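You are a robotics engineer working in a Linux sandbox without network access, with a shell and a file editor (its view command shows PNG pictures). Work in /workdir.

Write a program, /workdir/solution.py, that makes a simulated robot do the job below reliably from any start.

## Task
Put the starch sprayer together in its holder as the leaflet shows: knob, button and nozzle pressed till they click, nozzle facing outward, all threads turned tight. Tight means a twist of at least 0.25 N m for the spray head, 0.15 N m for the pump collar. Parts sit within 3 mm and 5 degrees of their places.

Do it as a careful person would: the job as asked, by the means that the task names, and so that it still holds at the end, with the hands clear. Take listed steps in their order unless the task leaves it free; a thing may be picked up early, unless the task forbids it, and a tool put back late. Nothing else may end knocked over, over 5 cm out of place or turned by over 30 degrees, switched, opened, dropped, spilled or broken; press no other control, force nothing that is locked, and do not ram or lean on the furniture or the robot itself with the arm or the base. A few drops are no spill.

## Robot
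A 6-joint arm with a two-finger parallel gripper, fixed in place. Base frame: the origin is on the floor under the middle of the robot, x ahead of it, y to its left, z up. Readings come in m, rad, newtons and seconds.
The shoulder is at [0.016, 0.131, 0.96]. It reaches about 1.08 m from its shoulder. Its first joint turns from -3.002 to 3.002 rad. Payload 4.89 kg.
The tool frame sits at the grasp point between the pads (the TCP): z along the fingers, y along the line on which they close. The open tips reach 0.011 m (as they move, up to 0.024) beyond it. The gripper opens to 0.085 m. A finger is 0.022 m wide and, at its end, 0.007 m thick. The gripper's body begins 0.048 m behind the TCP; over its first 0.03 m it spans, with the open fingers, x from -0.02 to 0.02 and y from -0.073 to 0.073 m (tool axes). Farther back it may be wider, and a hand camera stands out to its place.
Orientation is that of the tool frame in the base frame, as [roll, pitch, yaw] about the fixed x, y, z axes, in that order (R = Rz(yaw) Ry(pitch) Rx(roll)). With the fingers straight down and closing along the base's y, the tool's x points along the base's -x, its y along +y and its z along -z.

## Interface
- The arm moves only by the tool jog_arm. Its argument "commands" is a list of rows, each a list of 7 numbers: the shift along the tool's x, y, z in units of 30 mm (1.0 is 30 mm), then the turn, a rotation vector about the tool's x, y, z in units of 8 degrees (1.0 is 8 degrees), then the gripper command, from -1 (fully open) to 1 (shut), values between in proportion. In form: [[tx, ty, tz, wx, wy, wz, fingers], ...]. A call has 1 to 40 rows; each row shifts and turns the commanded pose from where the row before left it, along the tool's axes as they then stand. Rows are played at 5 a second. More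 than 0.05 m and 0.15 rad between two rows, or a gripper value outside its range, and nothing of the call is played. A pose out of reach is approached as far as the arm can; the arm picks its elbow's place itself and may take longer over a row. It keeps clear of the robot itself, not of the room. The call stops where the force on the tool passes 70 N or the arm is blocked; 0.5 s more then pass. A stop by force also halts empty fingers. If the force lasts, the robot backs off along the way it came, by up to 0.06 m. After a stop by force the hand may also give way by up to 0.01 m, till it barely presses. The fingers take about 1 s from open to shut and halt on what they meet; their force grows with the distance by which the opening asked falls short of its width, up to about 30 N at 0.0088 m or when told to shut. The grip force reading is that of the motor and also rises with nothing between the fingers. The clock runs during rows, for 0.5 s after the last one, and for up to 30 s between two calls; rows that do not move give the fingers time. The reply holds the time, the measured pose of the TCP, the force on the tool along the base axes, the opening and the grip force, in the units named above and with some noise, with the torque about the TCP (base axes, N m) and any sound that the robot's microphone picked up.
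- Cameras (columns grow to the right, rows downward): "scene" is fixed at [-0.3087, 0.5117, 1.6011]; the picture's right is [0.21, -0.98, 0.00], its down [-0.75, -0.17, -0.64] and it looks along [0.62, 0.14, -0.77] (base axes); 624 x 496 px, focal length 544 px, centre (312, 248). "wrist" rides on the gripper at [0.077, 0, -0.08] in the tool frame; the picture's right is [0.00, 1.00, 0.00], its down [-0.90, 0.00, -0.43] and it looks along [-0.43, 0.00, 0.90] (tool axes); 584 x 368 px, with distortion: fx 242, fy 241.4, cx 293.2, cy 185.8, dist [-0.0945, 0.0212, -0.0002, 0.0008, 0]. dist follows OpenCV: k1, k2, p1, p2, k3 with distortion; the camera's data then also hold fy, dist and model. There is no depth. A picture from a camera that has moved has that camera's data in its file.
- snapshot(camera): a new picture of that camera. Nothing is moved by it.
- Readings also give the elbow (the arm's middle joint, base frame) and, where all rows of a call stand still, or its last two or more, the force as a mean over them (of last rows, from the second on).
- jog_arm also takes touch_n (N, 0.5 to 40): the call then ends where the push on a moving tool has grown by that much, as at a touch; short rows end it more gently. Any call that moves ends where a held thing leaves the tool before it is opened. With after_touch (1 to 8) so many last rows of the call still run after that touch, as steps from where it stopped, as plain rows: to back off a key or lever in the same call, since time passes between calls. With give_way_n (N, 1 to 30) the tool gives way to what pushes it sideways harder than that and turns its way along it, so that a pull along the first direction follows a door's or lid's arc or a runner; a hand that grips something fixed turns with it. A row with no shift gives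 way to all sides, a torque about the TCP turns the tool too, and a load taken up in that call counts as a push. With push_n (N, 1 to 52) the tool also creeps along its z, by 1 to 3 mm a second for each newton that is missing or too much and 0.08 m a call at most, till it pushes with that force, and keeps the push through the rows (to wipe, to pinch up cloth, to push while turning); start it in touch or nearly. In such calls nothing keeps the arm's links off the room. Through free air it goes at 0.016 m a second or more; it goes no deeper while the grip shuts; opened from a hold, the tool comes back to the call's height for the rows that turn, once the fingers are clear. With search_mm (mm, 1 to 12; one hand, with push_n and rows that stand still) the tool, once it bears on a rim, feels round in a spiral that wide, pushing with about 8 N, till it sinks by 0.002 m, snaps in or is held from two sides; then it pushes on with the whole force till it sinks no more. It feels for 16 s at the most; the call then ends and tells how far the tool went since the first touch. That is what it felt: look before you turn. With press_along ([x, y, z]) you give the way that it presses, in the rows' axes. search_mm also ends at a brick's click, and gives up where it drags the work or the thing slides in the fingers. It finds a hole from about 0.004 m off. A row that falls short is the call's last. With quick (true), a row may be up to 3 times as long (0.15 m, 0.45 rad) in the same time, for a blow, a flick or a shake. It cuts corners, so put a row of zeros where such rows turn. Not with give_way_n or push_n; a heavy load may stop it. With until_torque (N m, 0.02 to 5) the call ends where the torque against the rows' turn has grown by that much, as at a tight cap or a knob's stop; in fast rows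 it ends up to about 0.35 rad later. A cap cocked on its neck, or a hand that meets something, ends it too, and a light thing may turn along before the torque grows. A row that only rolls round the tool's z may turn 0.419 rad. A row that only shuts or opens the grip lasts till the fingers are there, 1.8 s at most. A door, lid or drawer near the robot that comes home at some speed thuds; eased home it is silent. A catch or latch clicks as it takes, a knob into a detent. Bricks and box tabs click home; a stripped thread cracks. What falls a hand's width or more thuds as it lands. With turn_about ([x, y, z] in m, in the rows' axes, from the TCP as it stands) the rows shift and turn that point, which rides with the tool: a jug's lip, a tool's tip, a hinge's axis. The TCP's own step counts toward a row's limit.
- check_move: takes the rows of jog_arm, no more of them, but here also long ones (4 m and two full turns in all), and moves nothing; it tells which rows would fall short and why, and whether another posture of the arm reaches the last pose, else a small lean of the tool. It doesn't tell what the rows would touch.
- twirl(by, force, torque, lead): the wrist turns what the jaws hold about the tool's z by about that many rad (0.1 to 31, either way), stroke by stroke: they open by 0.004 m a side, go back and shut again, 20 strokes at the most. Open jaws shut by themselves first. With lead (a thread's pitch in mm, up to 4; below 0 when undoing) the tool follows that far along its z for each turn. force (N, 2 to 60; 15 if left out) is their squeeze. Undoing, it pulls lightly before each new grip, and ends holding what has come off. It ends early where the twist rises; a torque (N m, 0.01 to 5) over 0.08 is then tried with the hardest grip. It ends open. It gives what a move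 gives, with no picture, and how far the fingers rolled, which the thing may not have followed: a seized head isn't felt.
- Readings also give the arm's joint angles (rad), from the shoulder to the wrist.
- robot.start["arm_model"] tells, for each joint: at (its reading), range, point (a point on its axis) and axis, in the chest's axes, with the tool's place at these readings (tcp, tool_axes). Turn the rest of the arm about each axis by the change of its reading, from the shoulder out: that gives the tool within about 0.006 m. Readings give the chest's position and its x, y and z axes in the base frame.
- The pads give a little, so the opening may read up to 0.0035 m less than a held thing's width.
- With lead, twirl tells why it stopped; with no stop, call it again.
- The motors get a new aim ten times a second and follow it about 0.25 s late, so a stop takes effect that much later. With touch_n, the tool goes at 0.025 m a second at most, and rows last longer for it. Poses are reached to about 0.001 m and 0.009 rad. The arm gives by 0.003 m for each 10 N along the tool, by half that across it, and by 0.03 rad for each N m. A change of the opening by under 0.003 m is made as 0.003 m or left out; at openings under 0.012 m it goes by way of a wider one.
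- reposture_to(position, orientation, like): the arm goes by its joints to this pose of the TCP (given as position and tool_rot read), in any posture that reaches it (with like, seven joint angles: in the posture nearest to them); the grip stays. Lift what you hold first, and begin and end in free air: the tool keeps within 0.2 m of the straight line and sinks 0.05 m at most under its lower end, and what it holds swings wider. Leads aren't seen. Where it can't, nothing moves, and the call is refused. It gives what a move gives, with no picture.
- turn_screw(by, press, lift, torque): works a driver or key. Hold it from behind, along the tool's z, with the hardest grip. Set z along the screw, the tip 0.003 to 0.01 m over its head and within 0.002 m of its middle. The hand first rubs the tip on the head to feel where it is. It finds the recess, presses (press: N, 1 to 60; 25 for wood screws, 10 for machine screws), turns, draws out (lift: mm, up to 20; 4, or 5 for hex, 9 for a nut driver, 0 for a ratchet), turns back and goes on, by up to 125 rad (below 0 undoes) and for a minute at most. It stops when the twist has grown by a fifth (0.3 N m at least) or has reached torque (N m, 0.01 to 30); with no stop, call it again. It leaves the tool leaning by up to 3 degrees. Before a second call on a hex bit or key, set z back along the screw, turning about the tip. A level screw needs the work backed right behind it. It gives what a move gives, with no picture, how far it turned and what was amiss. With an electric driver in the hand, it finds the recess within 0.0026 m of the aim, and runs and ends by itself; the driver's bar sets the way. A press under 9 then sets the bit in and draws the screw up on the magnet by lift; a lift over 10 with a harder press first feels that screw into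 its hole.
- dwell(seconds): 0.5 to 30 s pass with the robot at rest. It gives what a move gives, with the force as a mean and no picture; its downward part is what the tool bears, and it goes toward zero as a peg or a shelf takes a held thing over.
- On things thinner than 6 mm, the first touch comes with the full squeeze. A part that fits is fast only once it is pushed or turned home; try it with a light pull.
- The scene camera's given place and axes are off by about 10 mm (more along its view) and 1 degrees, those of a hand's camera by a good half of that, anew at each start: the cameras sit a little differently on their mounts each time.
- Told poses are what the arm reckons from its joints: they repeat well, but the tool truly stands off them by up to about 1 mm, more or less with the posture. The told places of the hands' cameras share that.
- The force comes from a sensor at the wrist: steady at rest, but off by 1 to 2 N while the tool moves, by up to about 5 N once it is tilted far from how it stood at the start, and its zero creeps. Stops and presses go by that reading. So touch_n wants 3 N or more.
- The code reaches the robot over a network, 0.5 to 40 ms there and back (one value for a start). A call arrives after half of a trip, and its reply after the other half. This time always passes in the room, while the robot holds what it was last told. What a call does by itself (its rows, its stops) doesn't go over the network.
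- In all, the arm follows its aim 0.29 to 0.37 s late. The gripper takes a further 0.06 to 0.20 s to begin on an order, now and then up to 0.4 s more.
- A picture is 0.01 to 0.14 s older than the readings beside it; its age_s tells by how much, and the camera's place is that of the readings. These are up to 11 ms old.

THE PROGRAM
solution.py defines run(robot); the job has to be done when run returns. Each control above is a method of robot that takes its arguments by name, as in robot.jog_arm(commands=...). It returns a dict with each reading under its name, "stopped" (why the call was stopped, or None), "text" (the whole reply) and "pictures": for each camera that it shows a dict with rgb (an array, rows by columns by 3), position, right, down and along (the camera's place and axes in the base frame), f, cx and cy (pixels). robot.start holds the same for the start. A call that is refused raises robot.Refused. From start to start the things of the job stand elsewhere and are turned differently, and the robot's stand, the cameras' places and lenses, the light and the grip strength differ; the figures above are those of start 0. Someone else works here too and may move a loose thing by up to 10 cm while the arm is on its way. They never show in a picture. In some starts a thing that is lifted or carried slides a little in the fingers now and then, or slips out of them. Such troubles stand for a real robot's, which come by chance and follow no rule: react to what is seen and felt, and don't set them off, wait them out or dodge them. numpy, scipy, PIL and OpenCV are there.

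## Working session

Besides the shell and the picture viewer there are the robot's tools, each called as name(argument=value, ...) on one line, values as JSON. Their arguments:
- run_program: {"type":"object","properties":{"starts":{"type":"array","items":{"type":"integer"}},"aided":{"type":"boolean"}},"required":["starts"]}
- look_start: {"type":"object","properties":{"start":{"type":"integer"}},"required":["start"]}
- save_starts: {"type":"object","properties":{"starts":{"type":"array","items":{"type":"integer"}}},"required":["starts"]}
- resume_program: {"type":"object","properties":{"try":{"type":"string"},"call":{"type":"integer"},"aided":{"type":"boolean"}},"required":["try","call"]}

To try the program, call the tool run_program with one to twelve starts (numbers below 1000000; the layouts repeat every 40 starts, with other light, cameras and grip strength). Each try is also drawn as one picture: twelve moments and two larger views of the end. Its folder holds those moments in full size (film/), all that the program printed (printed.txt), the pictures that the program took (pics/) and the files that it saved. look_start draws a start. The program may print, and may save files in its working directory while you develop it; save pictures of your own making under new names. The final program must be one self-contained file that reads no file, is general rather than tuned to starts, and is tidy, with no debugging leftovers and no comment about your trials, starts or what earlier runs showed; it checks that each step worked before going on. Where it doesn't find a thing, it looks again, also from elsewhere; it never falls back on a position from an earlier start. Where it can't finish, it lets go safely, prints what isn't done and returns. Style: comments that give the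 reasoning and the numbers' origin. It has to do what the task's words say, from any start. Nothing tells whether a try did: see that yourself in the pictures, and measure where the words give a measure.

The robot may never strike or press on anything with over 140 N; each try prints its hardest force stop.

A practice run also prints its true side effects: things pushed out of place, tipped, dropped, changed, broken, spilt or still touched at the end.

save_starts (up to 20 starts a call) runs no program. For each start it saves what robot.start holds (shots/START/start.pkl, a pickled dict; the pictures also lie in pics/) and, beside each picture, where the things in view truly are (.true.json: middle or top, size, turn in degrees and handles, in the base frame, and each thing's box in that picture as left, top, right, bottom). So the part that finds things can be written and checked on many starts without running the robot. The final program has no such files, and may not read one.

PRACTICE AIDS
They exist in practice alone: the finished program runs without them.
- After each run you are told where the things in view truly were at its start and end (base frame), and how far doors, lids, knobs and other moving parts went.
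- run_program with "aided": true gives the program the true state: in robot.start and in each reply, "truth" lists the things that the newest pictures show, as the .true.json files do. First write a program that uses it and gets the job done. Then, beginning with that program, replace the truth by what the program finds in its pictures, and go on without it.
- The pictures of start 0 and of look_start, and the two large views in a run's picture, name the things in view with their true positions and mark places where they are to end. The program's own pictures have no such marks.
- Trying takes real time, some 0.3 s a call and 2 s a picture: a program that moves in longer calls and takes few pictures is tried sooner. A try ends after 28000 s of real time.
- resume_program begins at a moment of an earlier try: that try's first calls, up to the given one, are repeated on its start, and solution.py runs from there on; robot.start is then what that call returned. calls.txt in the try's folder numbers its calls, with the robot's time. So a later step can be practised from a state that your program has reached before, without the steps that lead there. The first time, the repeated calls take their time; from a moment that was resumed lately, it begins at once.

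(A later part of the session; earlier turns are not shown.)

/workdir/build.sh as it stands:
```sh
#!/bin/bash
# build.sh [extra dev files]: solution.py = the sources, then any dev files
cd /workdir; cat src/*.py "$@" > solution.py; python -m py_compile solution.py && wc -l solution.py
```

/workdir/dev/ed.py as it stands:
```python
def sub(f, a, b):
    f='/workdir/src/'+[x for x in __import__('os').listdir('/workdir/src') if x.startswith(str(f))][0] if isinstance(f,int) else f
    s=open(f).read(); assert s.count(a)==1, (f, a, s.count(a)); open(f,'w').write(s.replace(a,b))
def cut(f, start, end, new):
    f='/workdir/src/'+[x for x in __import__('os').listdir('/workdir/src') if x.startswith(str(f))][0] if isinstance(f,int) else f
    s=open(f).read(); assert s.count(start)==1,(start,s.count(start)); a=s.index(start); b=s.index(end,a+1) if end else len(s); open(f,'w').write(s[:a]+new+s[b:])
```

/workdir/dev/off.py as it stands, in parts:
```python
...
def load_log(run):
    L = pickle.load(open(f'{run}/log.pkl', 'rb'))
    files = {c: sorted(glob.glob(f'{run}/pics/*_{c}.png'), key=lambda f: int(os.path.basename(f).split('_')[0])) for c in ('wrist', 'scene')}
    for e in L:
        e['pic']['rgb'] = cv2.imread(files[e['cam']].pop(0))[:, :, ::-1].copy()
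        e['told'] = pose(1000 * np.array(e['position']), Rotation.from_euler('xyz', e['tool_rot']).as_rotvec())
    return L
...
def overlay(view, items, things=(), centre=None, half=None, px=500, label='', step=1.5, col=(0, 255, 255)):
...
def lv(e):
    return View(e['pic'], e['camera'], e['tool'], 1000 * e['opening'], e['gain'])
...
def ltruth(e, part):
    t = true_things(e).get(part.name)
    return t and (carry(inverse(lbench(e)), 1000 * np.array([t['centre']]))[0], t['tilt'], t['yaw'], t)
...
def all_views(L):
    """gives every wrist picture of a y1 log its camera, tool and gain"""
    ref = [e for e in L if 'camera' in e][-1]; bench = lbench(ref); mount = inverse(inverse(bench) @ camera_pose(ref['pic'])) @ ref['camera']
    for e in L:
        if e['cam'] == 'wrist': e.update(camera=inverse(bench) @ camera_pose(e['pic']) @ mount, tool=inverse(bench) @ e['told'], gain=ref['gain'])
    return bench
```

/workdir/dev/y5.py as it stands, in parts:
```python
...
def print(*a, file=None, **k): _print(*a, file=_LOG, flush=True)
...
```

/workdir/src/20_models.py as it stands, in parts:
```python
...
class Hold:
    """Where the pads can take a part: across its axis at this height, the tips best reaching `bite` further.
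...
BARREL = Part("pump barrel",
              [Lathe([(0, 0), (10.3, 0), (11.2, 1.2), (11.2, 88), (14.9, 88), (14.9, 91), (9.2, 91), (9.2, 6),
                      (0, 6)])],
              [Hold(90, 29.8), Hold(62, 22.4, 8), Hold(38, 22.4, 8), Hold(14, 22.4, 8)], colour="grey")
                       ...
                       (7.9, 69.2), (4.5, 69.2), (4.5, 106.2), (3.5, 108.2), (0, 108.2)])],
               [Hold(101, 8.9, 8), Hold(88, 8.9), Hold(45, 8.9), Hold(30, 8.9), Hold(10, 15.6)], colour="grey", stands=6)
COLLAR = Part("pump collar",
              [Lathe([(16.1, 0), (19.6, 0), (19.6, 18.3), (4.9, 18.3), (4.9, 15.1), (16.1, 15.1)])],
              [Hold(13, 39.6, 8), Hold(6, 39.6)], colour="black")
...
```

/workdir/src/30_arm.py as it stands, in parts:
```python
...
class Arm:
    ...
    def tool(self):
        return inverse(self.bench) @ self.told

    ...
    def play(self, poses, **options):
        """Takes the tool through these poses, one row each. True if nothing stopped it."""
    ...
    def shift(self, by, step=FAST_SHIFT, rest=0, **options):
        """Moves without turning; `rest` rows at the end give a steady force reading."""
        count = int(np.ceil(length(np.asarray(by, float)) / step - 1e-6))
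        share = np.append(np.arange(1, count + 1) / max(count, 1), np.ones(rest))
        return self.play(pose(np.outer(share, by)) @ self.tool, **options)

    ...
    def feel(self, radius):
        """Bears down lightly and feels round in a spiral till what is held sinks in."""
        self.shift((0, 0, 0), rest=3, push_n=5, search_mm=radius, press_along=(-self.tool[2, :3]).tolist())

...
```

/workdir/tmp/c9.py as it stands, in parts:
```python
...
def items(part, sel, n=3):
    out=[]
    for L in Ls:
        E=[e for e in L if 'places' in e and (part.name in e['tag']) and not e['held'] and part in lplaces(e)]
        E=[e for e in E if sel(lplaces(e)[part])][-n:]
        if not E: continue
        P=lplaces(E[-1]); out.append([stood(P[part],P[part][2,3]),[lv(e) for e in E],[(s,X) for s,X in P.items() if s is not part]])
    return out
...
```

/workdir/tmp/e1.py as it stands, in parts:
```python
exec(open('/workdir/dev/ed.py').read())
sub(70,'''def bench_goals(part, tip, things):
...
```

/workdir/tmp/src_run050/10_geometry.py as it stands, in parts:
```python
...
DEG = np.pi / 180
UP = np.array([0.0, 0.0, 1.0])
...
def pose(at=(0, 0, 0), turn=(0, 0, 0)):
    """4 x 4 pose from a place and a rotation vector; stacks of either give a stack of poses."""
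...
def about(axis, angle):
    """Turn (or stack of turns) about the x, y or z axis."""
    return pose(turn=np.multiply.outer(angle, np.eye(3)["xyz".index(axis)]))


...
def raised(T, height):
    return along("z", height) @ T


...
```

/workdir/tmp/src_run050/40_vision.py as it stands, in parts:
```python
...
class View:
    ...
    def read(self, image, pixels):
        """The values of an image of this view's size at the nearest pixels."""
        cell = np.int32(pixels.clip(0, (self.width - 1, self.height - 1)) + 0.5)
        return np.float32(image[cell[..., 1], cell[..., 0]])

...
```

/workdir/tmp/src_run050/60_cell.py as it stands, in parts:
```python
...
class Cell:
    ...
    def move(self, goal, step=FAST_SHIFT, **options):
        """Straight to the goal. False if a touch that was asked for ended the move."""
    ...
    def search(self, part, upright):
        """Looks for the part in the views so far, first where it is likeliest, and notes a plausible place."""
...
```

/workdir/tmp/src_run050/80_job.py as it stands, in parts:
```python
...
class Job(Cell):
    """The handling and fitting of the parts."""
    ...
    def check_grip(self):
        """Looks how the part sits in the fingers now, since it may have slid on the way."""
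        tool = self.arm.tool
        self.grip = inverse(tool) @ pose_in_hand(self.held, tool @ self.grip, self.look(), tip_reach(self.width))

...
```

```bash
cd /workdir && python - <<'E'
exec(open('/workdir/dev/off.py').read())
ims=[]
for r,ks in (('025_start46',(50,51,52,60,61)),('028_start242',(68,69,70)),('028_start255',(53,54))):
    L=load_log('runs/'+r); all_views(L)
    for k in ks:
        e=L[k]; t=ltruth(e,BARREL)
        ims.append(overlay(lv(e),[],[],centre=t[0],half=58,px=300,label=r[4:]+' %d'%k))
cv2.imwrite('tmp/v.png',np.vstack([np.hstack(ims[k:k+5]) for k in range(0,len(ims),5)]))
E
```

```text
(no output)
```

View /workdir/tmp/v.png

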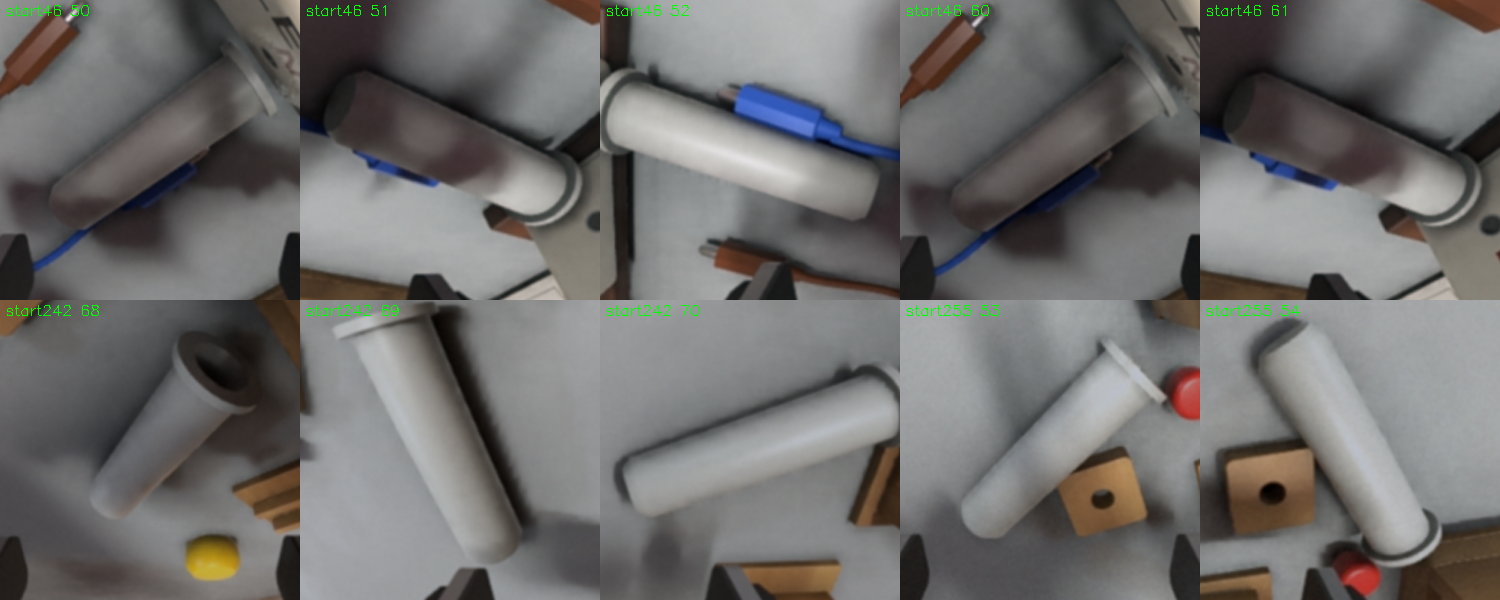

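```bash
cd /workdir && python - <<'E'
exec(open('/workdir/dev/ed.py').read())
sub(20,'''[Hold(101, 8.9, 8), Hold(88, 8.9), Hold(45, 8.9), Hold(30, 8.9), Hold(10, 15.6)], colour="grey", stands=6)''','''[Hold(101, 8.9, 8), Hold(88, 8.9), Hold(45, 8.9), Hold(30, 8.9), Hold(10, 15.6)],
               colour="grey", stands=6)''')
E
cat > dev/t7.py <<'E'
# ways past the barrel's ledge
_lo6 = Job.lower
def _lower6(j, step, aim, end, short, zero):
    arm = j.arm
    if step.part is BARREL:
        rng = np.random.default_rng(2); n = 0
        depth = lambda: short - (arm.tool - aim)[2, 3]
        down = lambda: (-arm.tool[2, :3]).tolist()
        for k in range(26):
            r, a = 1.7 * np.sqrt(rng.uniform()), rng.uniform(0, 2 * np.pi)
            A = pose((r * np.cos(a), r * np.sin(a), 0)) @ aim
            j.move(raised(A, short + 3), 3); j.move(raised(A, short + 3), 3)
            ok = j.move(raised(A, short - 14), 1, touch_n=4)
            d0 = depth(); how = 'free'; note = ''
            t0 = j.robot.last['time_s']
            if not ok and d0 > 3:
                how = 'ABCD'[n % 4]; n += 1
                if how == 'A':
                    Fs = []
                    for _ in range(12):
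                        arm.shift(-1.5 * UP, rest=2); Fs.append('%.0f@%.1f' % (arm.force[2] - zero, depth()))
                        if arm.force[2] - zero > 17 or depth() > d0 + 6: break
                    note = ' '.join(Fs)
                elif how == 'B':
                    arm.play(arm.tool @ about('z', np.array([0, 0, 5, 10, 15, 10, 5, 0, -5, -10, -15, -10, -5, 0]) * DEG), push_n=6, press_along=down())
                elif how == 'C':
                    arm.shift((0, 0, 0), rest=3, push_n=2, search_mm=3, press_along=down())
                else:
                    for i, b in enumerate(np.array([0, 180, 60, 240, 120, 300]) * DEG):
                        B = pose((np.cos(b), np.sin(b), 0)) @ A
                        j.move(raised(B, short - d0 + 2), 3)
                        if j.move(raised(B, short - 14), 1, touch_n=4): break
                    note = 'pokes %d' % (i + 1)
            arm.shift((0, 0, 0), rest=3)
            print('TRY', k, how, 'r %.1f first %.1f then %.1f F %.1f in %.0fs' % (r, d0, depth(), arm.force[2] - zero, j.robot.last['time_s'] - t0), note, file=_LOG, flush=True)
            arm.shift(UP * (depth() + 3), step=4)
            if k % 6 == 5:
                j.move(raised(aim, short + 15), 5); j.check_grip()
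        raise _Cut
    return _lo6(j, step, aim, end, short, zero)
Job.lower = _lower6
E
./build.sh dev/spy.py dev/y1.py dev/t7.py
```

```text
2250 solution.py
```

run_program(starts=[773,775,579,422], aided=true)

```text
start 773: the program ran to its end; ended at 790 s after 429 calls; force stops 0; side effects: sp barrel is still touched; picture: runs/054_start773/film.png
truly, at the start (base frame, m): dip tube middle [0.443, 0.425, 0.791], turned -127.0 degrees; sealing ring middle [0.702, 0.196, 0.756], turned -46.0 degrees; pump barrel middle [0.58, 0.513, 0.785], turned 3.0 degrees; pump plunger middle [0.654, 0.52, 0.8], turned -45.0 degrees; spray head middle [0.72, 0.408, 0.765], turned 135.0 degrees; pump collar middle [0.86, 0.304, 0.749], turned -16.0 degrees; pump knob middle [0.569, 0.152, 0.75], turned 120.0 degrees; thumb button middle [0.772, 0.197, 0.749], turned -126.0 degrees; spray nozzle middle [0.569, 0.255, 0.75], turned 155.0 degrees; brown lead middle [0.405, 0.589, 0.743]; yellow lead middle [0.317, 0.678, 0.743]; brown plug middle [0.481, 0.616, 0.746], turned -45.0 degrees; blue plug middle [0.527, 0.57, 0.746], turned -45.0 degrees; brown plug middle [0.433, 0.664, 0.746], turned -45.0 degrees
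truly, at the end (base frame, m): pump barrel middle [0.673, 0.328, 0.942], turned -6.0 degrees; spray head middle [0.668, 0.331, 0.891], turned -49.0 degrees; pump collar middle [0.86, 0.304, 0.749], turned -16.0 degrees; pump knob middle [0.569, 0.152, 0.75], turned 120.0 degrees; thumb button middle [0.772, 0.197, 0.749], turned -126.0 degrees; spray nozzle middle [0.569, 0.255, 0.75], turned 155.0 degrees; starch bottle middle [0.668, 0.323, 0.828], turned -49.0 degrees; leaflet middle [0.886, 0.509, 0.873], turned -46.0 degrees; blue plug middle [0.527, 0.57, 0.746], turned -45.0 degrees; brown plug middle [0.481, 0.616, 0.746], turned -45.0 degrees
the dip tube is fitted
the sealing ring is fitted
the spray head is fitted
CUT at 1900 calls
cpu 34 s, 429 calls, 42 pictures

start 775: the program ran to its end; ended at 835 s after 469 calls; force stops 0; side effects: sp barrel is still touched; picture: runs/054_start775/film.png
truly, at the start (base frame, m): dip tube middle [0.093, 0.532, 0.791], turned 170.0 degrees; sealing ring middle [0.255, 0.575, 0.756], turned 0.0 degrees; pump barrel middle [-0.007, 0.49, 0.785], turned -76.0 degrees; pump plunger middle [-0.005, 0.78, 0.8], turned 0.0 degrees; spray head middle [0.28, 0.732, 0.765], turned -41.0 degrees; pump collar middle [0.266, 0.467, 0.749], turned -42.0 degrees; pump knob middle [0.323, 0.63, 0.75], turned -8.0 degrees; thumb button middle [0.052, 0.604, 0.749], turned -8.0 degrees; spray nozzle middle [0.11, 0.784, 0.75], turned -18.0 degrees; starch bottle middle [0.145, 0.66, 0.803], turned 0.0 degrees
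truly, at the end (base frame, m): dip tube middle [0.146, 0.66, 0.803], turned 174.0 degrees; pump barrel middle [0.144, 0.66, 0.942], turned -95.0 degrees; pump plunger middle [-0.005, 0.78, 0.8], turned 0.0 degrees; spray head middle [0.14, 0.659, 0.867], turned 0.0 degrees; pump collar middle [0.266, 0.467, 0.749], turned -42.0 degrees; pump knob middle [0.323, 0.63, 0.75], turned -8.0 degrees; thumb button middle [0.052, 0.604, 0.749], turned -8.0 degrees; spray nozzle middle [0.11, 0.784, 0.75], turned -18.0 degrees; starch bottle middle [0.145, 0.659, 0.803], turned 0.0 degrees; leaflet middle [0.135, 0.944, 0.873], turned -5.0 degrees; blue plug middle [-0.13, 0.726, 0.746], turned 0.0 degrees; brown plug middle [-0.196, 0.726, 0.746], turned 0.0 degrees
the dip tube is fitted
the sealing ring is fitted
the spray head is fitted
CUT at 1900 calls
cpu 35 s, 469 calls, 42 pictures

start 579: the program ran to its end; ended at 640 s after 400 calls; force stops 0; side effects: sp barrel is still touched; picture: runs/054_start579/film.png
truly, at the start (base frame, m): dip tube middle [0.204, 0.661, 0.791], turned -136.0 degrees; sealing ring middle [0.405, 0.625, 0.756], turned 0.0 degrees; pump barrel middle [0.102, 0.844, 0.785], turned -131.0 degrees; pump plunger middle [0.145, 0.83, 0.8], turned 0.0 degrees; spray head middle [0.443, 0.806, 0.765], turned 7.0 degrees; pump collar middle [0.465, 0.708, 0.749], turned 89.0 degrees; pump knob middle [0.329, 0.568, 0.75], turned 178.0 degrees; thumb button middle [0.392, 0.709, 0.749], turned 5.0 degrees; spray nozzle middle [0.216, 0.818, 0.75], turned 76.0 degrees; yellow lead middle [-0.205, 0.704, 0.743]; brown lead middle [-0.08, 0.703, 0.743]; yellow plug middle [-0.171, 0.776, 0.746], turned 0.0 degrees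; brown plug middle [-0.114, 0.776, 0.746], turned 0.0 degrees; yellow plug middle [-0.239, 0.776, 0.746], turned 0.0 degrees; brown plug middle [-0.046, 0.776, 0.746], turned 0.0 degrees
truly, at the end (base frame, m): dip tube middle [0.294, 0.71, 0.803], turned -136.0 degrees; pump barrel middle [0.292, 0.711, 0.942], turned -147.0 degrees; pump plunger middle [0.145, 0.83, 0.8], turned 0.0 degrees; spray head middle [0.289, 0.71, 0.867], turned -1.0 degrees; pump collar middle [0.465, 0.708, 0.749], turned 89.0 degrees; pump knob middle [0.329, 0.568, 0.75], turned 178.0 degrees; thumb button middle [0.392, 0.709, 0.749], turned 5.0 degrees; spray nozzle middle [0.216, 0.818, 0.75], turned 76.0 degrees; starch bottle middle [0.294, 0.71, 0.803], turned 0.0 degrees; leaflet middle [0.337, 1.0, 0.873], turned 4.0 degrees; blue plug middle [0.02, 0.776, 0.746], turned 0.0 degrees; brown plug middle [-0.046, 0.776, 0.746], turned 0.0 degrees
the dip tube is fitted
the sealing ring is fitted
the spray head is fitted
CUT at 1900 calls
cpu 35 s, 400 calls, 42 pictures

start 422: the program ran to its end; ended at 850 s after 479 calls; force stops 0; side effects: sp barrel is still touched; picture: runs/054_start422/film.png
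truly, at the start (base frame, m): dip tube middle [0.523, 0.443, 0.791], turned 158.0 degrees; sealing ring middle [0.622, 0.262, 0.756], turned -45.0 degrees; pump barrel middle [0.469, 0.571, 0.785], turned -30.0 degrees; pump plunger middle [0.583, 0.59, 0.8], turned -45.0 degrees; spray head middle [0.796, 0.319, 0.765], turned 98.0 degrees; pump collar middle [0.528, 0.308, 0.749], turned -50.0 degrees; pump knob middle [0.726, 0.453, 0.75], turned 168.0 degrees; thumb button middle [0.659, 0.329, 0.749], turned -133.0 degrees; spray nozzle middle [0.668, 0.473, 0.75], turned -39.0 degrees; brown lead middle [0.335, 0.66, 0.743]; blue plug middle [0.457, 0.64, 0.746], turned -45.0 degrees; brown plug middle [0.41, 0.687, 0.746], turned -45.0 degrees; brown plug middle [0.362, 0.735, 0.746], turned -45.0 degrees; yellow lead middle [0.246, 0.749, 0.743]; starch bottle middle [0.605, 0.4, 0.803], turned -45.0 degrees; yellow plug middle [0.322, 0.775, 0.746], turned -45.0 degrees
truly, at the end (base frame, m): dip tube middle [0.604, 0.4, 0.803], turned 159.0 degrees; pump barrel middle [0.603, 0.399, 0.942], turned -46.0 degrees; spray head middle [0.599, 0.403, 0.867], turned -45.0 degrees; pump collar middle [0.528, 0.308, 0.749], turned -50.0 degrees; pump knob middle [0.726, 0.453, 0.75], turned 168.0 degrees; thumb button middle [0.659, 0.329, 0.749], turned -133.0 degrees; spray nozzle middle [0.668, 0.473, 0.75], turned -39.0 degrees; starch bottle middle [0.603, 0.4, 0.803], turned -45.0 degrees; leaflet middle [0.816, 0.612, 0.873], turned -46.0 degrees; brown plug middle [0.41, 0.687, 0.746], turned -45.0 degrees
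the dip tube is fitted
the sealing ring lies on the rim
the sealing ring is fitted
the spray head is fitted
CUT at 1900 calls
cpu 35 s, 479 calls, 44 pictures
```

```bash
cd /workdir && for r in 773 775 579 422; do echo $r; sed -n '/pick pump barrel/,$p' runs/054_start$r/dev.txt | grep -E "TRY|grip ch|TROUBLE" | grep -v free | cut -c1-150; grep -c "TRY.*free" runs/054_start$r/dev.txt; done
```

```text
773
[218 402s cpu33]   grip change [ 0.1 -0.2 -0. ] [0. 0. 0.] | minus truth [-0.7  0.  -0.8] tilt 0/1 yaw -15/33
TRY 0 A r 0.9 first 5.0 then 5.7 F 17.4 in 9s 3@5.0 6@5.0 8@5.1 12@5.1 14@5.1 17@5.6
TRY 1 B r 1.5 first 5.4 then 25.9 F 0.2 in 5s 
TRY 2 C r 1.3 first 4.9 then 49.9 F 0.4 in 12s 
TRY 3 D r 0.7 first 5.6 then 13.6 F 0.3 in 8s pokes 2
TRY 4 A r 0.9 first 5.2 then 11.4 F -0.1 in 6s 3@5.2 6@5.2 9@5.3 4@11.6
TRY 5 B r 1.3 first 5.3 then 21.8 F 0.4 in 5s 
[270 494s cpu33]   grip change [-0.2  0.2 -0. ] [-0.  0.  0.] | minus truth [-0.8  0.8 -1.6] tilt 0/0 yaw -15/36
TRY 6 C r 1.1 first 5.4 then 49.9 F 0.3 in 12s 
TRY 7 D r 1.1 first 5.5 then 5.7 F 0.5 in 17s pokes 6
TRY 8 A r 1.7 first 5.3 then 6.6 F 19.2 in 10s 3@5.4 7@5.4 9@5.5 12@5.9 14@6.0 16@6.2 19@6.6
TRY 9 B r 1.1 first 6.2 then 30.7 F 0.2 in 5s 
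TRY 10 C r 1.0 first 6.0 then 50.2 F 0.3 in 22s 
TRY 11 D r 1.6 first 5.9 then 5.7 F 0.3 in 18s pokes 6
[337 624s cpu33]   grip change [-0.6 -0.  -0. ] [-0.  0.  0.] | minus truth [ 0.1  1.5 -2. ] tilt 0/2 yaw -15/38
TRY 12 A r 1.0 first 6.2 then 13.5 F 0.0 in 8s 3@6.3 6@6.3 0@10.8 0@12.0 0@13.5
TRY 13 B r 1.2 first 6.0 then 28.8 F 0.3 in 5s 
TRY 14 C r 0.6 first 6.1 then 50.4 F 0.0 in 12s 
TRY 15 D r 0.8 first 7.0 then 13.2 F 2.0 in 8s pokes 2
[381 708s cpu34]   grip change [0.3 0.1 0. ] [-0. -0. -0.] | minus truth [-0.4  2.3 -2.4] tilt 0/2 yaw -15/38
TRY 19 A r 1.6 first 9.8 then 16.9 F 0.8 in 8s 2@10.0 3@10.8 3@12.7 3@13.8 2@16.8
[419 771s cpu34]   grip change [-0.1  0.1 -0. ] [-0.  0.  0.] | minus truth [-1.7  2.7 -2.5] tilt 0/2 yaw -15/38
9
775
[222 403s cpu33]   grip change [0.1 0.1 0. ] [ 0. -0.  0.] | minus truth [ 0.4 -1.   1.1] tilt 0/0 yaw -15/-91
TRY 0 A r 0.9 first 5.0 then 5.2 F 19.2 in 9s 3@5.0 7@5.1 9@5.1 13@5.1 15@5.1 19@5.2
TRY 1 B r 1.5 first 5.1 then 27.8 F 0.3 in 5s 
TRY 2 C r 1.3 first 4.9 then 49.6 F 0.0 in 11s 
TRY 3 D r 0.7 first 5.0 then 13.7 F 0.6 in 13s pokes 4
TRY 4 A r 0.9 first 4.9 then 5.6 F 20.5 in 10s 3@4.9 7@5.0 9@5.0 13@5.1 15@5.3 17@5.4 21@5.6
TRY 5 B r 1.3 first 5.4 then 31.9 F 0.4 in 5s 
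[281 502s cpu34]   grip change [-0.3  0.1 -0. ] [ 0.  0. -0.] | minus truth [1.5 0.2 0.7] tilt 0/3 yaw -15/-91
TRY 6 C r 1.1 first 5.4 then 51.5 F 0.4 in 13s 
TRY 7 D r 1.1 first 5.3 then 5.1 F 1.0 in 17s pokes 6
TRY 8 A r 1.7 first 5.0 then 5.3 F 19.2 in 9s 3@5.1 7@5.2 9@5.2 13@5.3 15@5.3 19@5.3
TRY 9 B r 1.1 first 5.1 then 24.6 F 0.4 in 5s 
TRY 10 C r 1.0 first 5.3 then 50.3 F -0.3 in 12s 
[335 603s cpu34]   grip change [-0.1 -0.1 -0. ] [-0. -0.  0.] | minus truth [-0.2  0.5  0.8] tilt 0/1 yaw -15/-92
TRY 12 D r 1.0 first 5.4 then 4.9 F 0.4 in 17s pokes 6
TRY 13 A r 1.2 first 5.4 then 6.0 F 19.2 in 9s 3@5.4 7@5.5 9@5.6 13@5.6 15@5.6 19@6.0
TRY 14 B r 0.6 first 5.6 then 32.4 F 0.2 in 5s 
TRY 15 C r 0.8 first 5.7 then 47.4 F 0.2 in 11s 
TRY 16 D r 1.4 first 5.6 then 5.4 F 0.3 in 17s pokes 6
TRY 17 A r 1.4 first 5.7 then 11.8 F 0.2 in 6s 2@5.7 6@5.8 9@5.8 3@12.0
[404 712s cpu34]   grip change [0.3 0.1 0. ] [ 0. -0.  0.] | minus truth [ 1.3 -0.   0.6] tilt 0/1 yaw -15/-93
TRY 18 B r 1.2 first 5.7 then 32.0 F 0.2 in 5s 
TRY 20 C r 1.6 first 5.6 then 50.7 F 0.4 in 12s 
TRY 21 D r 1.5 first 5.5 then 5.4 F 0.7 in 17s pokes 6
TRY 23 A r 1.2 first 5.1 then 5.4 F 19.0 in 9s 4@5.1 7@5.2 9@5.2 13@5.3 15@5.3 19@5.3
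[457 803s cpu35]   grip change [-0.2  0.1 -0. ] [ 0. -0.  0.] | minus truth [0.5 0.4 1.1] tilt 0/1 yaw -15/-94
TRY 24 B r 0.5 first 5.4 then 32.3 F 0.6 in 5s 
TRY 25 C r 1.4 first 5.5 then 51.1 F -0.0 in 11s 
3
579
[227 401s cpu34]   grip change [-0.2 -0.1  0. ] [ 0.  0. -0.] | minus truth [ 0.2 -0.3  0.4] tilt 0/0 yaw -15/-146
TRY 0 A r 0.9 first 4.7 then 5.9 F 17.7 in 10s 2@4.8 6@4.8 8@4.8 11@5.5 13@5.7 16@5.9 18@5.9
TRY 1 B r 1.5 first 5.5 then 25.7 F 0.1 in 5s 
TRY 3 C r 0.7 first 5.6 then 42.6 F 0.3 in 14s 
[271 474s cpu34]   grip change [-0.1 -0.   0. ] [ 0.  0. -0.] | minus truth [ 1.1 -0.9 -1.1] tilt 0/2 yaw -15/-147
TRY 8 D r 1.7 first 5.5 then 5.7 F 0.2 in 17s pokes 6
[316 529s cpu35]   grip change [ 0.2 -0.1  0. ] [-0.  0.  0.] | minus truth [ 1.2 -1.5 -0.7] tilt 0/3 yaw -15/-146
TRY 12 A r 1.0 first 5.9 then 7.3 F 18.2 in 10s 3@6.0 6@6.3 9@6.3 11@6.4 14@6.4 17@6.5 19@6.9
TRY 16 B r 1.4 first 7.2 then 30.0 F 1.6 in 5s 
[357 586s cpu35]   grip change [-0.8  0.1 -0. ] [ 0.  0. -0.] | minus truth [ 1.7 -1.3 -1.7] tilt 0/4 yaw -15/-147
[390 627s cpu35]   grip change [-0.2 -0.  -0. ] [ 0.  0. -0.] | minus truth [ 2.5 -2.1 -1.5] tilt 0/3 yaw -15/-147
20
422
[254 462s cpu34]   grip change [-0.1  0.1 -0. ] [0. 0. 0.] | minus truth [ 0.2  1.  -0.3] tilt 0/0 yaw -15/1
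TRY 2 A r 1.3 first 4.8 then 5.3 F 18.9 in 9s 3@4.9 7@4.9 9@5.0 13@5.0 14@5.2 18@5.3
TRY 4 B r 0.9 first 5.0 then 26.5 F 0.5 in 5s 
TRY 5 C r 1.3 first 5.1 then 50.7 F 0.2 in 11s 
[297 540s cpu34]   grip change [0.3 0.2 0.1] [ 0.9  0.7 -0. ] | minus truth [ 0.7  0.8 -0. ] tilt 1/1 yaw -15/-0
TRY 6 D r 1.1 first 5.1 then 5.0 F 0.9 in 17s pokes 6
TRY 7 A r 1.1 first 5.1 then 5.9 F 18.4 in 9s 3@5.2 7@5.2 10@5.3 13@5.3 15@5.3 18@5.9
TRY 10 B r 1.0 first 5.5 then 23.9 F 0.1 in 5s 
TRY 11 C r 1.6 first 5.5 then 48.9 F 0.7 in 14s 
[350 630s cpu35]   grip change [-0.2 -0.3  0. ] [-0. -0.  0.] | minus truth [ 0.8  1.5 -0.7] tilt 1/2 yaw -15/-0
TRY 12 D r 1.0 first 5.4 then 13.0 F -0.2 in 10s pokes 3
TRY 13 A r 1.2 first 5.6 then 5.9 F 17.8 in 9s 2@5.5 6@5.6 8@5.6 12@5.6 14@5.7 18@5.9
TRY 15 B r 0.8 first 5.3 then 24.6 F -0.4 in 5s 
TRY 16 C r 1.4 first 6.0 then 50.8 F 0.3 in 11s 
TRY 17 D r 1.4 first 5.6 then 5.5 F 0.9 in 17s pokes 6
[409 729s cpu35]   grip change [ 0.1 -0.2 -0. ] [-0. -0. -0.] | minus truth [ 0.4  1.6 -1.3] tilt 1/1 yaw -15/-1
TRY 18 A r 1.2 first 5.5 then 5.8 F 18.9 in 9s 4@5.6 7@5.7 9@5.7 13@5.7 15@5.8 19@5.8
TRY 19 B r 1.6 first 5.6 then 24.6 F 0.2 in 5s 
TRY 20 C r 1.6 first 5.8 then 50.7 F 0.8 in 13s 
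TRY 21 D r 1.5 first 5.6 then 5.4 F 0.5 in 18s pokes 6
[462 821s cpu35]   grip change [ 0.  0. -0.] [-0. -0. -0.] | minus truth [-0.1  1.2 -1.5] tilt 1/2 yaw -15/-1
TRY 24 A r 0.5 first 6.1 then 6.5 F 18.7 in 9s 2@6.1 7@6.2 9@6.2 13@6.3 15@6.4 18@6.5
TRY 25 B r 1.4 first 5.9 then 30.8 F 0.2 in 5s 
8
```

```bash
cd /workdir && cat > tmp/h4.py <<'E'
import glob,re,sys,collections,numpy as np
S=collections.defaultdict(list)
for f in sorted(glob.glob('runs/0[345]*/dev.txt')):
    if f[5:8] in('053','054') or int(f[5:8])<int(sys.argv[1]): continue
    part=None; last=None
    for l in open(f):
        m=re.search(r'\] pick (\w+ \w+) tilt (\d+)',l)
        if m: part=m.group(1)
        m=re.search(r'(approach \w+|push).*part \[(.*?)\]',l)
        if m: last=float(m.group(2).split()[2])
        m=re.search(r'feel (\d) (\d+)s \[(.*?)\]',l)
        if m: S[part].append((last,float(m.group(3).split()[2])))
for p,L in S.items():
    print(p); D=collections.defaultdict(list)
    for z,dz in L: D[round(z)].append(round(-dz))
    for z in sorted(D): print('   at',z,'sank',D[z])
E
python tmp/h4.py 30
```

```text
pump barrel
   at 109 sank [42]
   at 145 sank [75, 1]
   at 146 sank [73, 1, 0, 0, 58, 0, 0, 74]
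   at 147 sank [71, 77, 60, 77, 73, 76, 1, -1, 76, 77, 75, 76, 74, 1, 1, 76, 73, 1, 75, 76, 77, 67, 64, 72, 67, 75, 77, 76, 74, 61, 76, 1, 76, 76, 71, 76]
   at 148 sank [0]
   at 149 sank [0, 0]
   at 150 sank [0]
   at 151 sank [0, -1]
pump collar
   at 149 sank [6]
   at 150 sank [6]
   at 151 sank [0, 6]
   at 152 sank [6, 4, 6, 6, 6, 0, -1, 6, 6, 5, -1, 6, 6, 0, -1, 1, 0, 4, 6, 5, 6, 0, 1, 6, 0, 0, 0, 6, 6, 7, 6, 6, 5, 0, 6, 6, 0, -1, 6, 6, 6, 6, 0, 7, 6, 0, 6, 5]
   at 153 sank [0, -1]
   at 155 sank [9, 4]
   at 156 sank [2, 9]
   at 162 sank [0, 0, 0, 0]
   at 163 sank [17]
   at 164 sank [0, 8]
   at 165 sank [1]
   at 166 sank [3, 2, 0]
   at 167 sank [4]
   at 192 sank [29, 29]
dip tube
   at 61 sank [37]
   at 63 sank [39]
   at 64 sank [40, 39, 35, 40, 41, 39, 40, 40, 40, 39, 39, 39, 39]
spray head
   at 120 sank [10, 10, 9, 11]
   at 121 sank [11, 0, 0, 0, 0, 0, 0, 11, 11, 11, 10, 11, 11, 11, 11]
   at 122 sank [12]
   at 128 sank [0]
   at 129 sank [0, 0, 0, 0]
   at 130 sank [0]
pump knob
   at 178 sank [0, 9, 9, 9, 9, 8, 9, 9, 0]
   at 179 sank [9, 8, 0, 1, 9]
   at 182 sank [0, 0]
thumb button
   at 125 sank [1, 0, 0, 0]
   at 126 sank [5, 2, 4]
   at 128 sank [7, 7, 7, 7, 7]
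   at 129 sank [7]
   at 130 sank [5]
   at 131 sank [0, 5]
spray nozzle
   at 141 sank [-1, 0]
   at 142 sank [0, 0, 5, -1, 5]
pump plunger
   at 155 sank [79, 1]
```

```bash
cd /workdir && cat > dev/t8.py <<'E'
# ways past the collar's second rim; barrel by twist
_lo6 = Job.lower
def _wig(arm, axis, turn, radius, force, n=16):
    t = np.r_[0, 0, np.arange(1, n + 1) / n]
    env = np.minimum(1, 4 * np.minimum(t, 1 - t))
    d = radius * env[:, None] * np.column_stack([np.cos(4 * np.pi * t), np.sin(4 * np.pi * t), 0 * t])
    arm.play(pose(axis + d) @ about('z', turn * DEG * np.sin(2 * np.pi * t)) @ pose(-axis) @ arm.tool, push_n=force, press_along=(-arm.tool[2, :3]).tolist())
def _lower6(j, step, aim, end, short, zero):
    arm = j.arm
    if step.part is COLLAR:
        rng = np.random.default_rng(2); n = 0
        high = lambda: (arm.tool - aim)[2, 3]
        assert _lo6(j, step, aim, end, short, zero)
        arm.shift(UP * (18 - high()), step=3)
        for k in range(26):
            r, a = 1.5 * np.sqrt(rng.uniform()), rng.uniform(0, 2 * np.pi)
            A = pose((r * np.cos(a), r * np.sin(a), 0)) @ aim
            j.move(raised(A, 18), 3); j.move(raised(A, 18), 3)
            ok = j.move(raised(A, 7), 1, touch_n=4)
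            d0 = high(); how = 'free'
            t0 = j.robot.last['time_s']
            if not ok and d0 > 9:
                how = 'BEFC'[n % 4]; n += 1
                axis = (arm.tool @ j.grip)[:3, 3]
                if how == 'B': _wig(arm, axis, 15, 0, 6)
                if how == 'E': _wig(arm, axis, 15, 1.5, 5, 20)
                if how == 'F': _wig(arm, axis, 15, 2.5, 4, 20)
                if how == 'C': arm.feel(4)
            arm.shift((0, 0, 0), rest=3)
            print('TRY', k, how, 'r %.1f first %.1f then %.1f F %.1f in %.0fs' % (r, d0, high(), arm.force[2] - zero, j.robot.last['time_s'] - t0), file=_LOG, flush=True)
            arm.shift(UP * (18 - high()), step=3)
        raise _Cut
    return _lo6(j, step, aim, end, short, zero)
Job.lower = _lower6
E
./build.sh dev/spy.py dev/y1.py dev/t8.py
```

```text
2243 solution.py
```

run_program(starts=[773,775,579,422], aided=true)

```text
start 773: the program ran to its end; ended at 775 s after 444 calls; force stops 0; side effects: sp gland is still touched; picture: runs/055_start773/film.png
truly, at the start (base frame, m): dip tube middle [0.443, 0.425, 0.791], turned -127.0 degrees; sealing ring middle [0.702, 0.196, 0.756], turned -46.0 degrees; pump barrel middle [0.58, 0.513, 0.785], turned 3.0 degrees; pump plunger middle [0.654, 0.52, 0.8], turned -45.0 degrees; spray head middle [0.72, 0.408, 0.765], turned 135.0 degrees; pump collar middle [0.86, 0.304, 0.749], turned -16.0 degrees; pump knob middle [0.569, 0.152, 0.75], turned 120.0 degrees; thumb button middle [0.772, 0.197, 0.749], turned -126.0 degrees; spray nozzle middle [0.569, 0.255, 0.75], turned 155.0 degrees; brown lead middle [0.405, 0.589, 0.743]; yellow lead middle [0.317, 0.678, 0.743]; brown plug middle [0.481, 0.616,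 0.746], turned -45.0 degrees; blue plug middle [0.527, 0.57, 0.746], turned -45.0 degrees; brown plug middle [0.433, 0.664, 0.746], turned -45.0 degrees
truly, at the end (base frame, m): pump plunger middle [0.675, 0.331, 0.876], turned -62.0 degrees; spray head middle [0.671, 0.334, 0.879], turned -45.0 degrees; pump collar middle [0.675, 0.331, 0.907], turned -19.0 degrees; pump knob middle [0.569, 0.152, 0.75], turned 120.0 degrees; thumb button middle [0.772, 0.197, 0.749], turned -126.0 degrees; spray nozzle middle [0.569, 0.255, 0.75], turned 155.0 degrees; starch bottle middle [0.675, 0.33, 0.815], turned -45.0 degrees; leaflet middle [0.886, 0.509, 0.873], turned -46.0 degrees; blue plug middle [0.527, 0.57, 0.746], turned -45.0 degrees; brown plug middle [0.481, 0.616, 0.746], turned -45.0 degrees; brown lead middle [0.405, 0.589, 0.743]
the dip tube is fitted
the sealing ring is fitted
the spray head is fitted
the pump barrel is fitted
the pump plunger is fitted
CUT at 1900 calls
cpu 41 s, 444 calls, 50 pictures

start 775: the program ran to its end; ended at 780 s after 447 calls; force stops 0; side effects: sp gland is still touched; picture: runs/055_start775/film.png
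truly, at the start (base frame, m): dip tube middle [0.093, 0.532, 0.791], turned 170.0 degrees; sealing ring middle [0.255, 0.575, 0.756], turned 0.0 degrees; pump barrel middle [-0.007, 0.49, 0.785], turned -76.0 degrees; pump plunger middle [-0.005, 0.78, 0.8], turned 0.0 degrees; spray head middle [0.28, 0.732, 0.765], turned -41.0 degrees; pump collar middle [0.266, 0.467, 0.749], turned -42.0 degrees; pump knob middle [0.323, 0.63, 0.75], turned -8.0 degrees; thumb button middle [0.052, 0.604, 0.749], turned -8.0 degrees; spray nozzle middle [0.11, 0.784, 0.75], turned -18.0 degrees; starch bottle middle [0.145, 0.66, 0.803], turned 0.0 degrees
truly, at the end (base frame, m): pump plunger middle [0.144, 0.66, 0.877], turned -11.0 degrees; spray head middle [0.138, 0.659, 0.88], turned 7.0 degrees; pump collar middle [0.144, 0.66, 0.908], turned -31.0 degrees; pump knob middle [0.323, 0.63, 0.75], turned -8.0 degrees; thumb button middle [0.052, 0.604, 0.749], turned -8.0 degrees; spray nozzle middle [0.11, 0.784, 0.75], turned -18.0 degrees; starch bottle middle [0.144, 0.659, 0.816], turned 0.0 degrees; leaflet middle [0.135, 0.944, 0.873], turned -5.0 degrees; blue plug middle [-0.13, 0.726, 0.746], turned 0.0 degrees; brown plug middle [-0.196, 0.726, 0.746], turned 0.0 degrees; brown lead middle [-0.23, 0.653, 0.743]
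the dip tube is fitted
the sealing ring is fitted
the spray head is fitted
the pump barrel is fitted
the pump plunger is fitted
CUT at 1900 calls
cpu 41 s, 447 calls, 50 pictures

start 579: the program ran to its end; ended at 756 s after 448 calls; force stops 0; side effects: sp gland is still touched; picture: runs/055_start579/film.png
truly, at the start (base frame, m): dip tube middle [0.204, 0.661, 0.791], turned -136.0 degrees; sealing ring middle [0.405, 0.625, 0.756], turned 0.0 degrees; pump barrel middle [0.102, 0.844, 0.785], turned -131.0 degrees; pump plunger middle [0.145, 0.83, 0.8], turned 0.0 degrees; spray head middle [0.443, 0.806, 0.765], turned 7.0 degrees; pump collar middle [0.465, 0.708, 0.749], turned 89.0 degrees; pump knob middle [0.329, 0.568, 0.75], turned 178.0 degrees; thumb button middle [0.392, 0.709, 0.749], turned 5.0 degrees; spray nozzle middle [0.216, 0.818, 0.75], turned 76.0 degrees; yellow lead middle [-0.205, 0.704, 0.743]; brown lead middle [-0.08, 0.703, 0.743]; yellow plug middle [-0.171, 0.776, 0.746], turned 0.0 degrees; brown plug middle [-0.114, 0.776, 0.746], turned 0.0 degrees; yellow plug middle [-0.239, 0.776, 0.746], turned 0.0 degrees; brown plug middle [-0.046, 0.776, 0.746], turned 0.0 degrees
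truly, at the end (base frame, m): pump plunger middle [0.294, 0.71, 0.877], turned -15.0 degrees; spray head middle [0.288, 0.711, 0.88], turned 0.0 degrees; pump collar middle [0.294, 0.711, 0.908], turned 102.0 degrees; pump knob middle [0.329, 0.568, 0.75], turned 178.0 degrees; thumb button middle [0.392, 0.709, 0.749], turned 5.0 degrees; spray nozzle middle [0.216, 0.818, 0.75], turned 76.0 degrees; starch bottle middle [0.294, 0.71, 0.816], turned 0.0 degrees; leaflet middle [0.337, 1.0, 0.873], turned 4.0 degrees; blue plug middle [0.02, 0.776, 0.746], turned 0.0 degrees; brown plug middle [-0.046, 0.776, 0.746], turned 0.0 degrees; brown lead middle [-0.08, 0.703, 0.743]
the dip tube is fitted
the sealing ring is fitted
the spray head is fitted
the pump barrel is fitted
the pump plunger is fitted
CUT at 1900 calls
cpu 42 s, 448 calls, 50 pictures

start 422: the program ran to its end; ended at 759 s after 443 calls; force stops 0; side effects: sp gland is still touched; picture: runs/055_start422/film.png
truly, at the start (base frame, m): dip tube middle [0.523, 0.443, 0.791], turned 158.0 degrees; sealing ring middle [0.622, 0.262, 0.756], turned -45.0 degrees; pump barrel middle [0.469, 0.571, 0.785], turned -30.0 degrees; pump plunger middle [0.583, 0.59, 0.8], turned -45.0 degrees; spray head middle [0.796, 0.319, 0.765], turned 98.0 degrees; pump collar middle [0.528, 0.308, 0.749], turned -50.0 degrees; pump knob middle [0.726, 0.453, 0.75], turned 168.0 degrees; thumb button middle [0.659, 0.329, 0.749], turned -133.0 degrees; spray nozzle middle [0.668, 0.473, 0.75], turned -39.0 degrees; brown lead middle [0.335, 0.66, 0.743]; blue plug middle [0.457, 0.64, 0.746], turned -45.0 degrees; brown plug middle [0.41, 0.687, 0.746], turned -45.0 degrees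; brown plug middle [0.362, 0.735, 0.746], turned -45.0 degrees; yellow lead middle [0.246, 0.749, 0.743]; starch bottle middle [0.605, 0.4, 0.803], turned -45.0 degrees; yellow plug middle [0.322, 0.775, 0.746], turned -45.0 degrees
truly, at the end (base frame, m): pump plunger middle [0.605, 0.402, 0.876], turned -61.0 degrees; spray head middle [0.6, 0.405, 0.879], turned -45.0 degrees; pump collar middle [0.604, 0.401, 0.907], turned -51.0 degrees; pump knob middle [0.726, 0.453, 0.75], turned 168.0 degrees; thumb button middle [0.659, 0.329, 0.749], turned -133.0 degrees; spray nozzle middle [0.668, 0.473, 0.75], turned -39.0 degrees; starch bottle middle [0.604, 0.401, 0.815], turned -45.0 degrees; leaflet middle [0.816, 0.612, 0.873], turned -46.0 degrees; blue plug middle [0.457, 0.64, 0.746], turned -45.0 degrees; brown plug middle [0.41, 0.687, 0.746], turned -45.0 degrees; brown lead middle [0.335, 0.66, 0.743]
the dip tube is fitted
the sealing ring is fitted
the spray head is fitted
the pump barrel is fitted
the pump plunger is fitted
CUT at 1900 calls
cpu 41 s, 443 calls, 50 pictures
```

```bash
cd /workdir && for r in 773 775 579 422; do echo $r $(grep -c "TRY.*free" runs/055_start$r/dev.txt) free; for h in B E F C; do echo -n "$h: "; grep -E "TRY [0-9]+ $h" runs/055_start$r/dev.txt | awk '{printf "%s>%s  ", $7,$9} END {print ""}'; done; done
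```

```text
773 26 free
B: 
E: 
F: 
C: 
775 24 free
B: 10.9>5.0  
E: 10.8>4.5  
F: 
C: 
579 26 free
B: 
E: 
F: 
C: 
422 26 free
B: 
E: 
F: 
C: 
```

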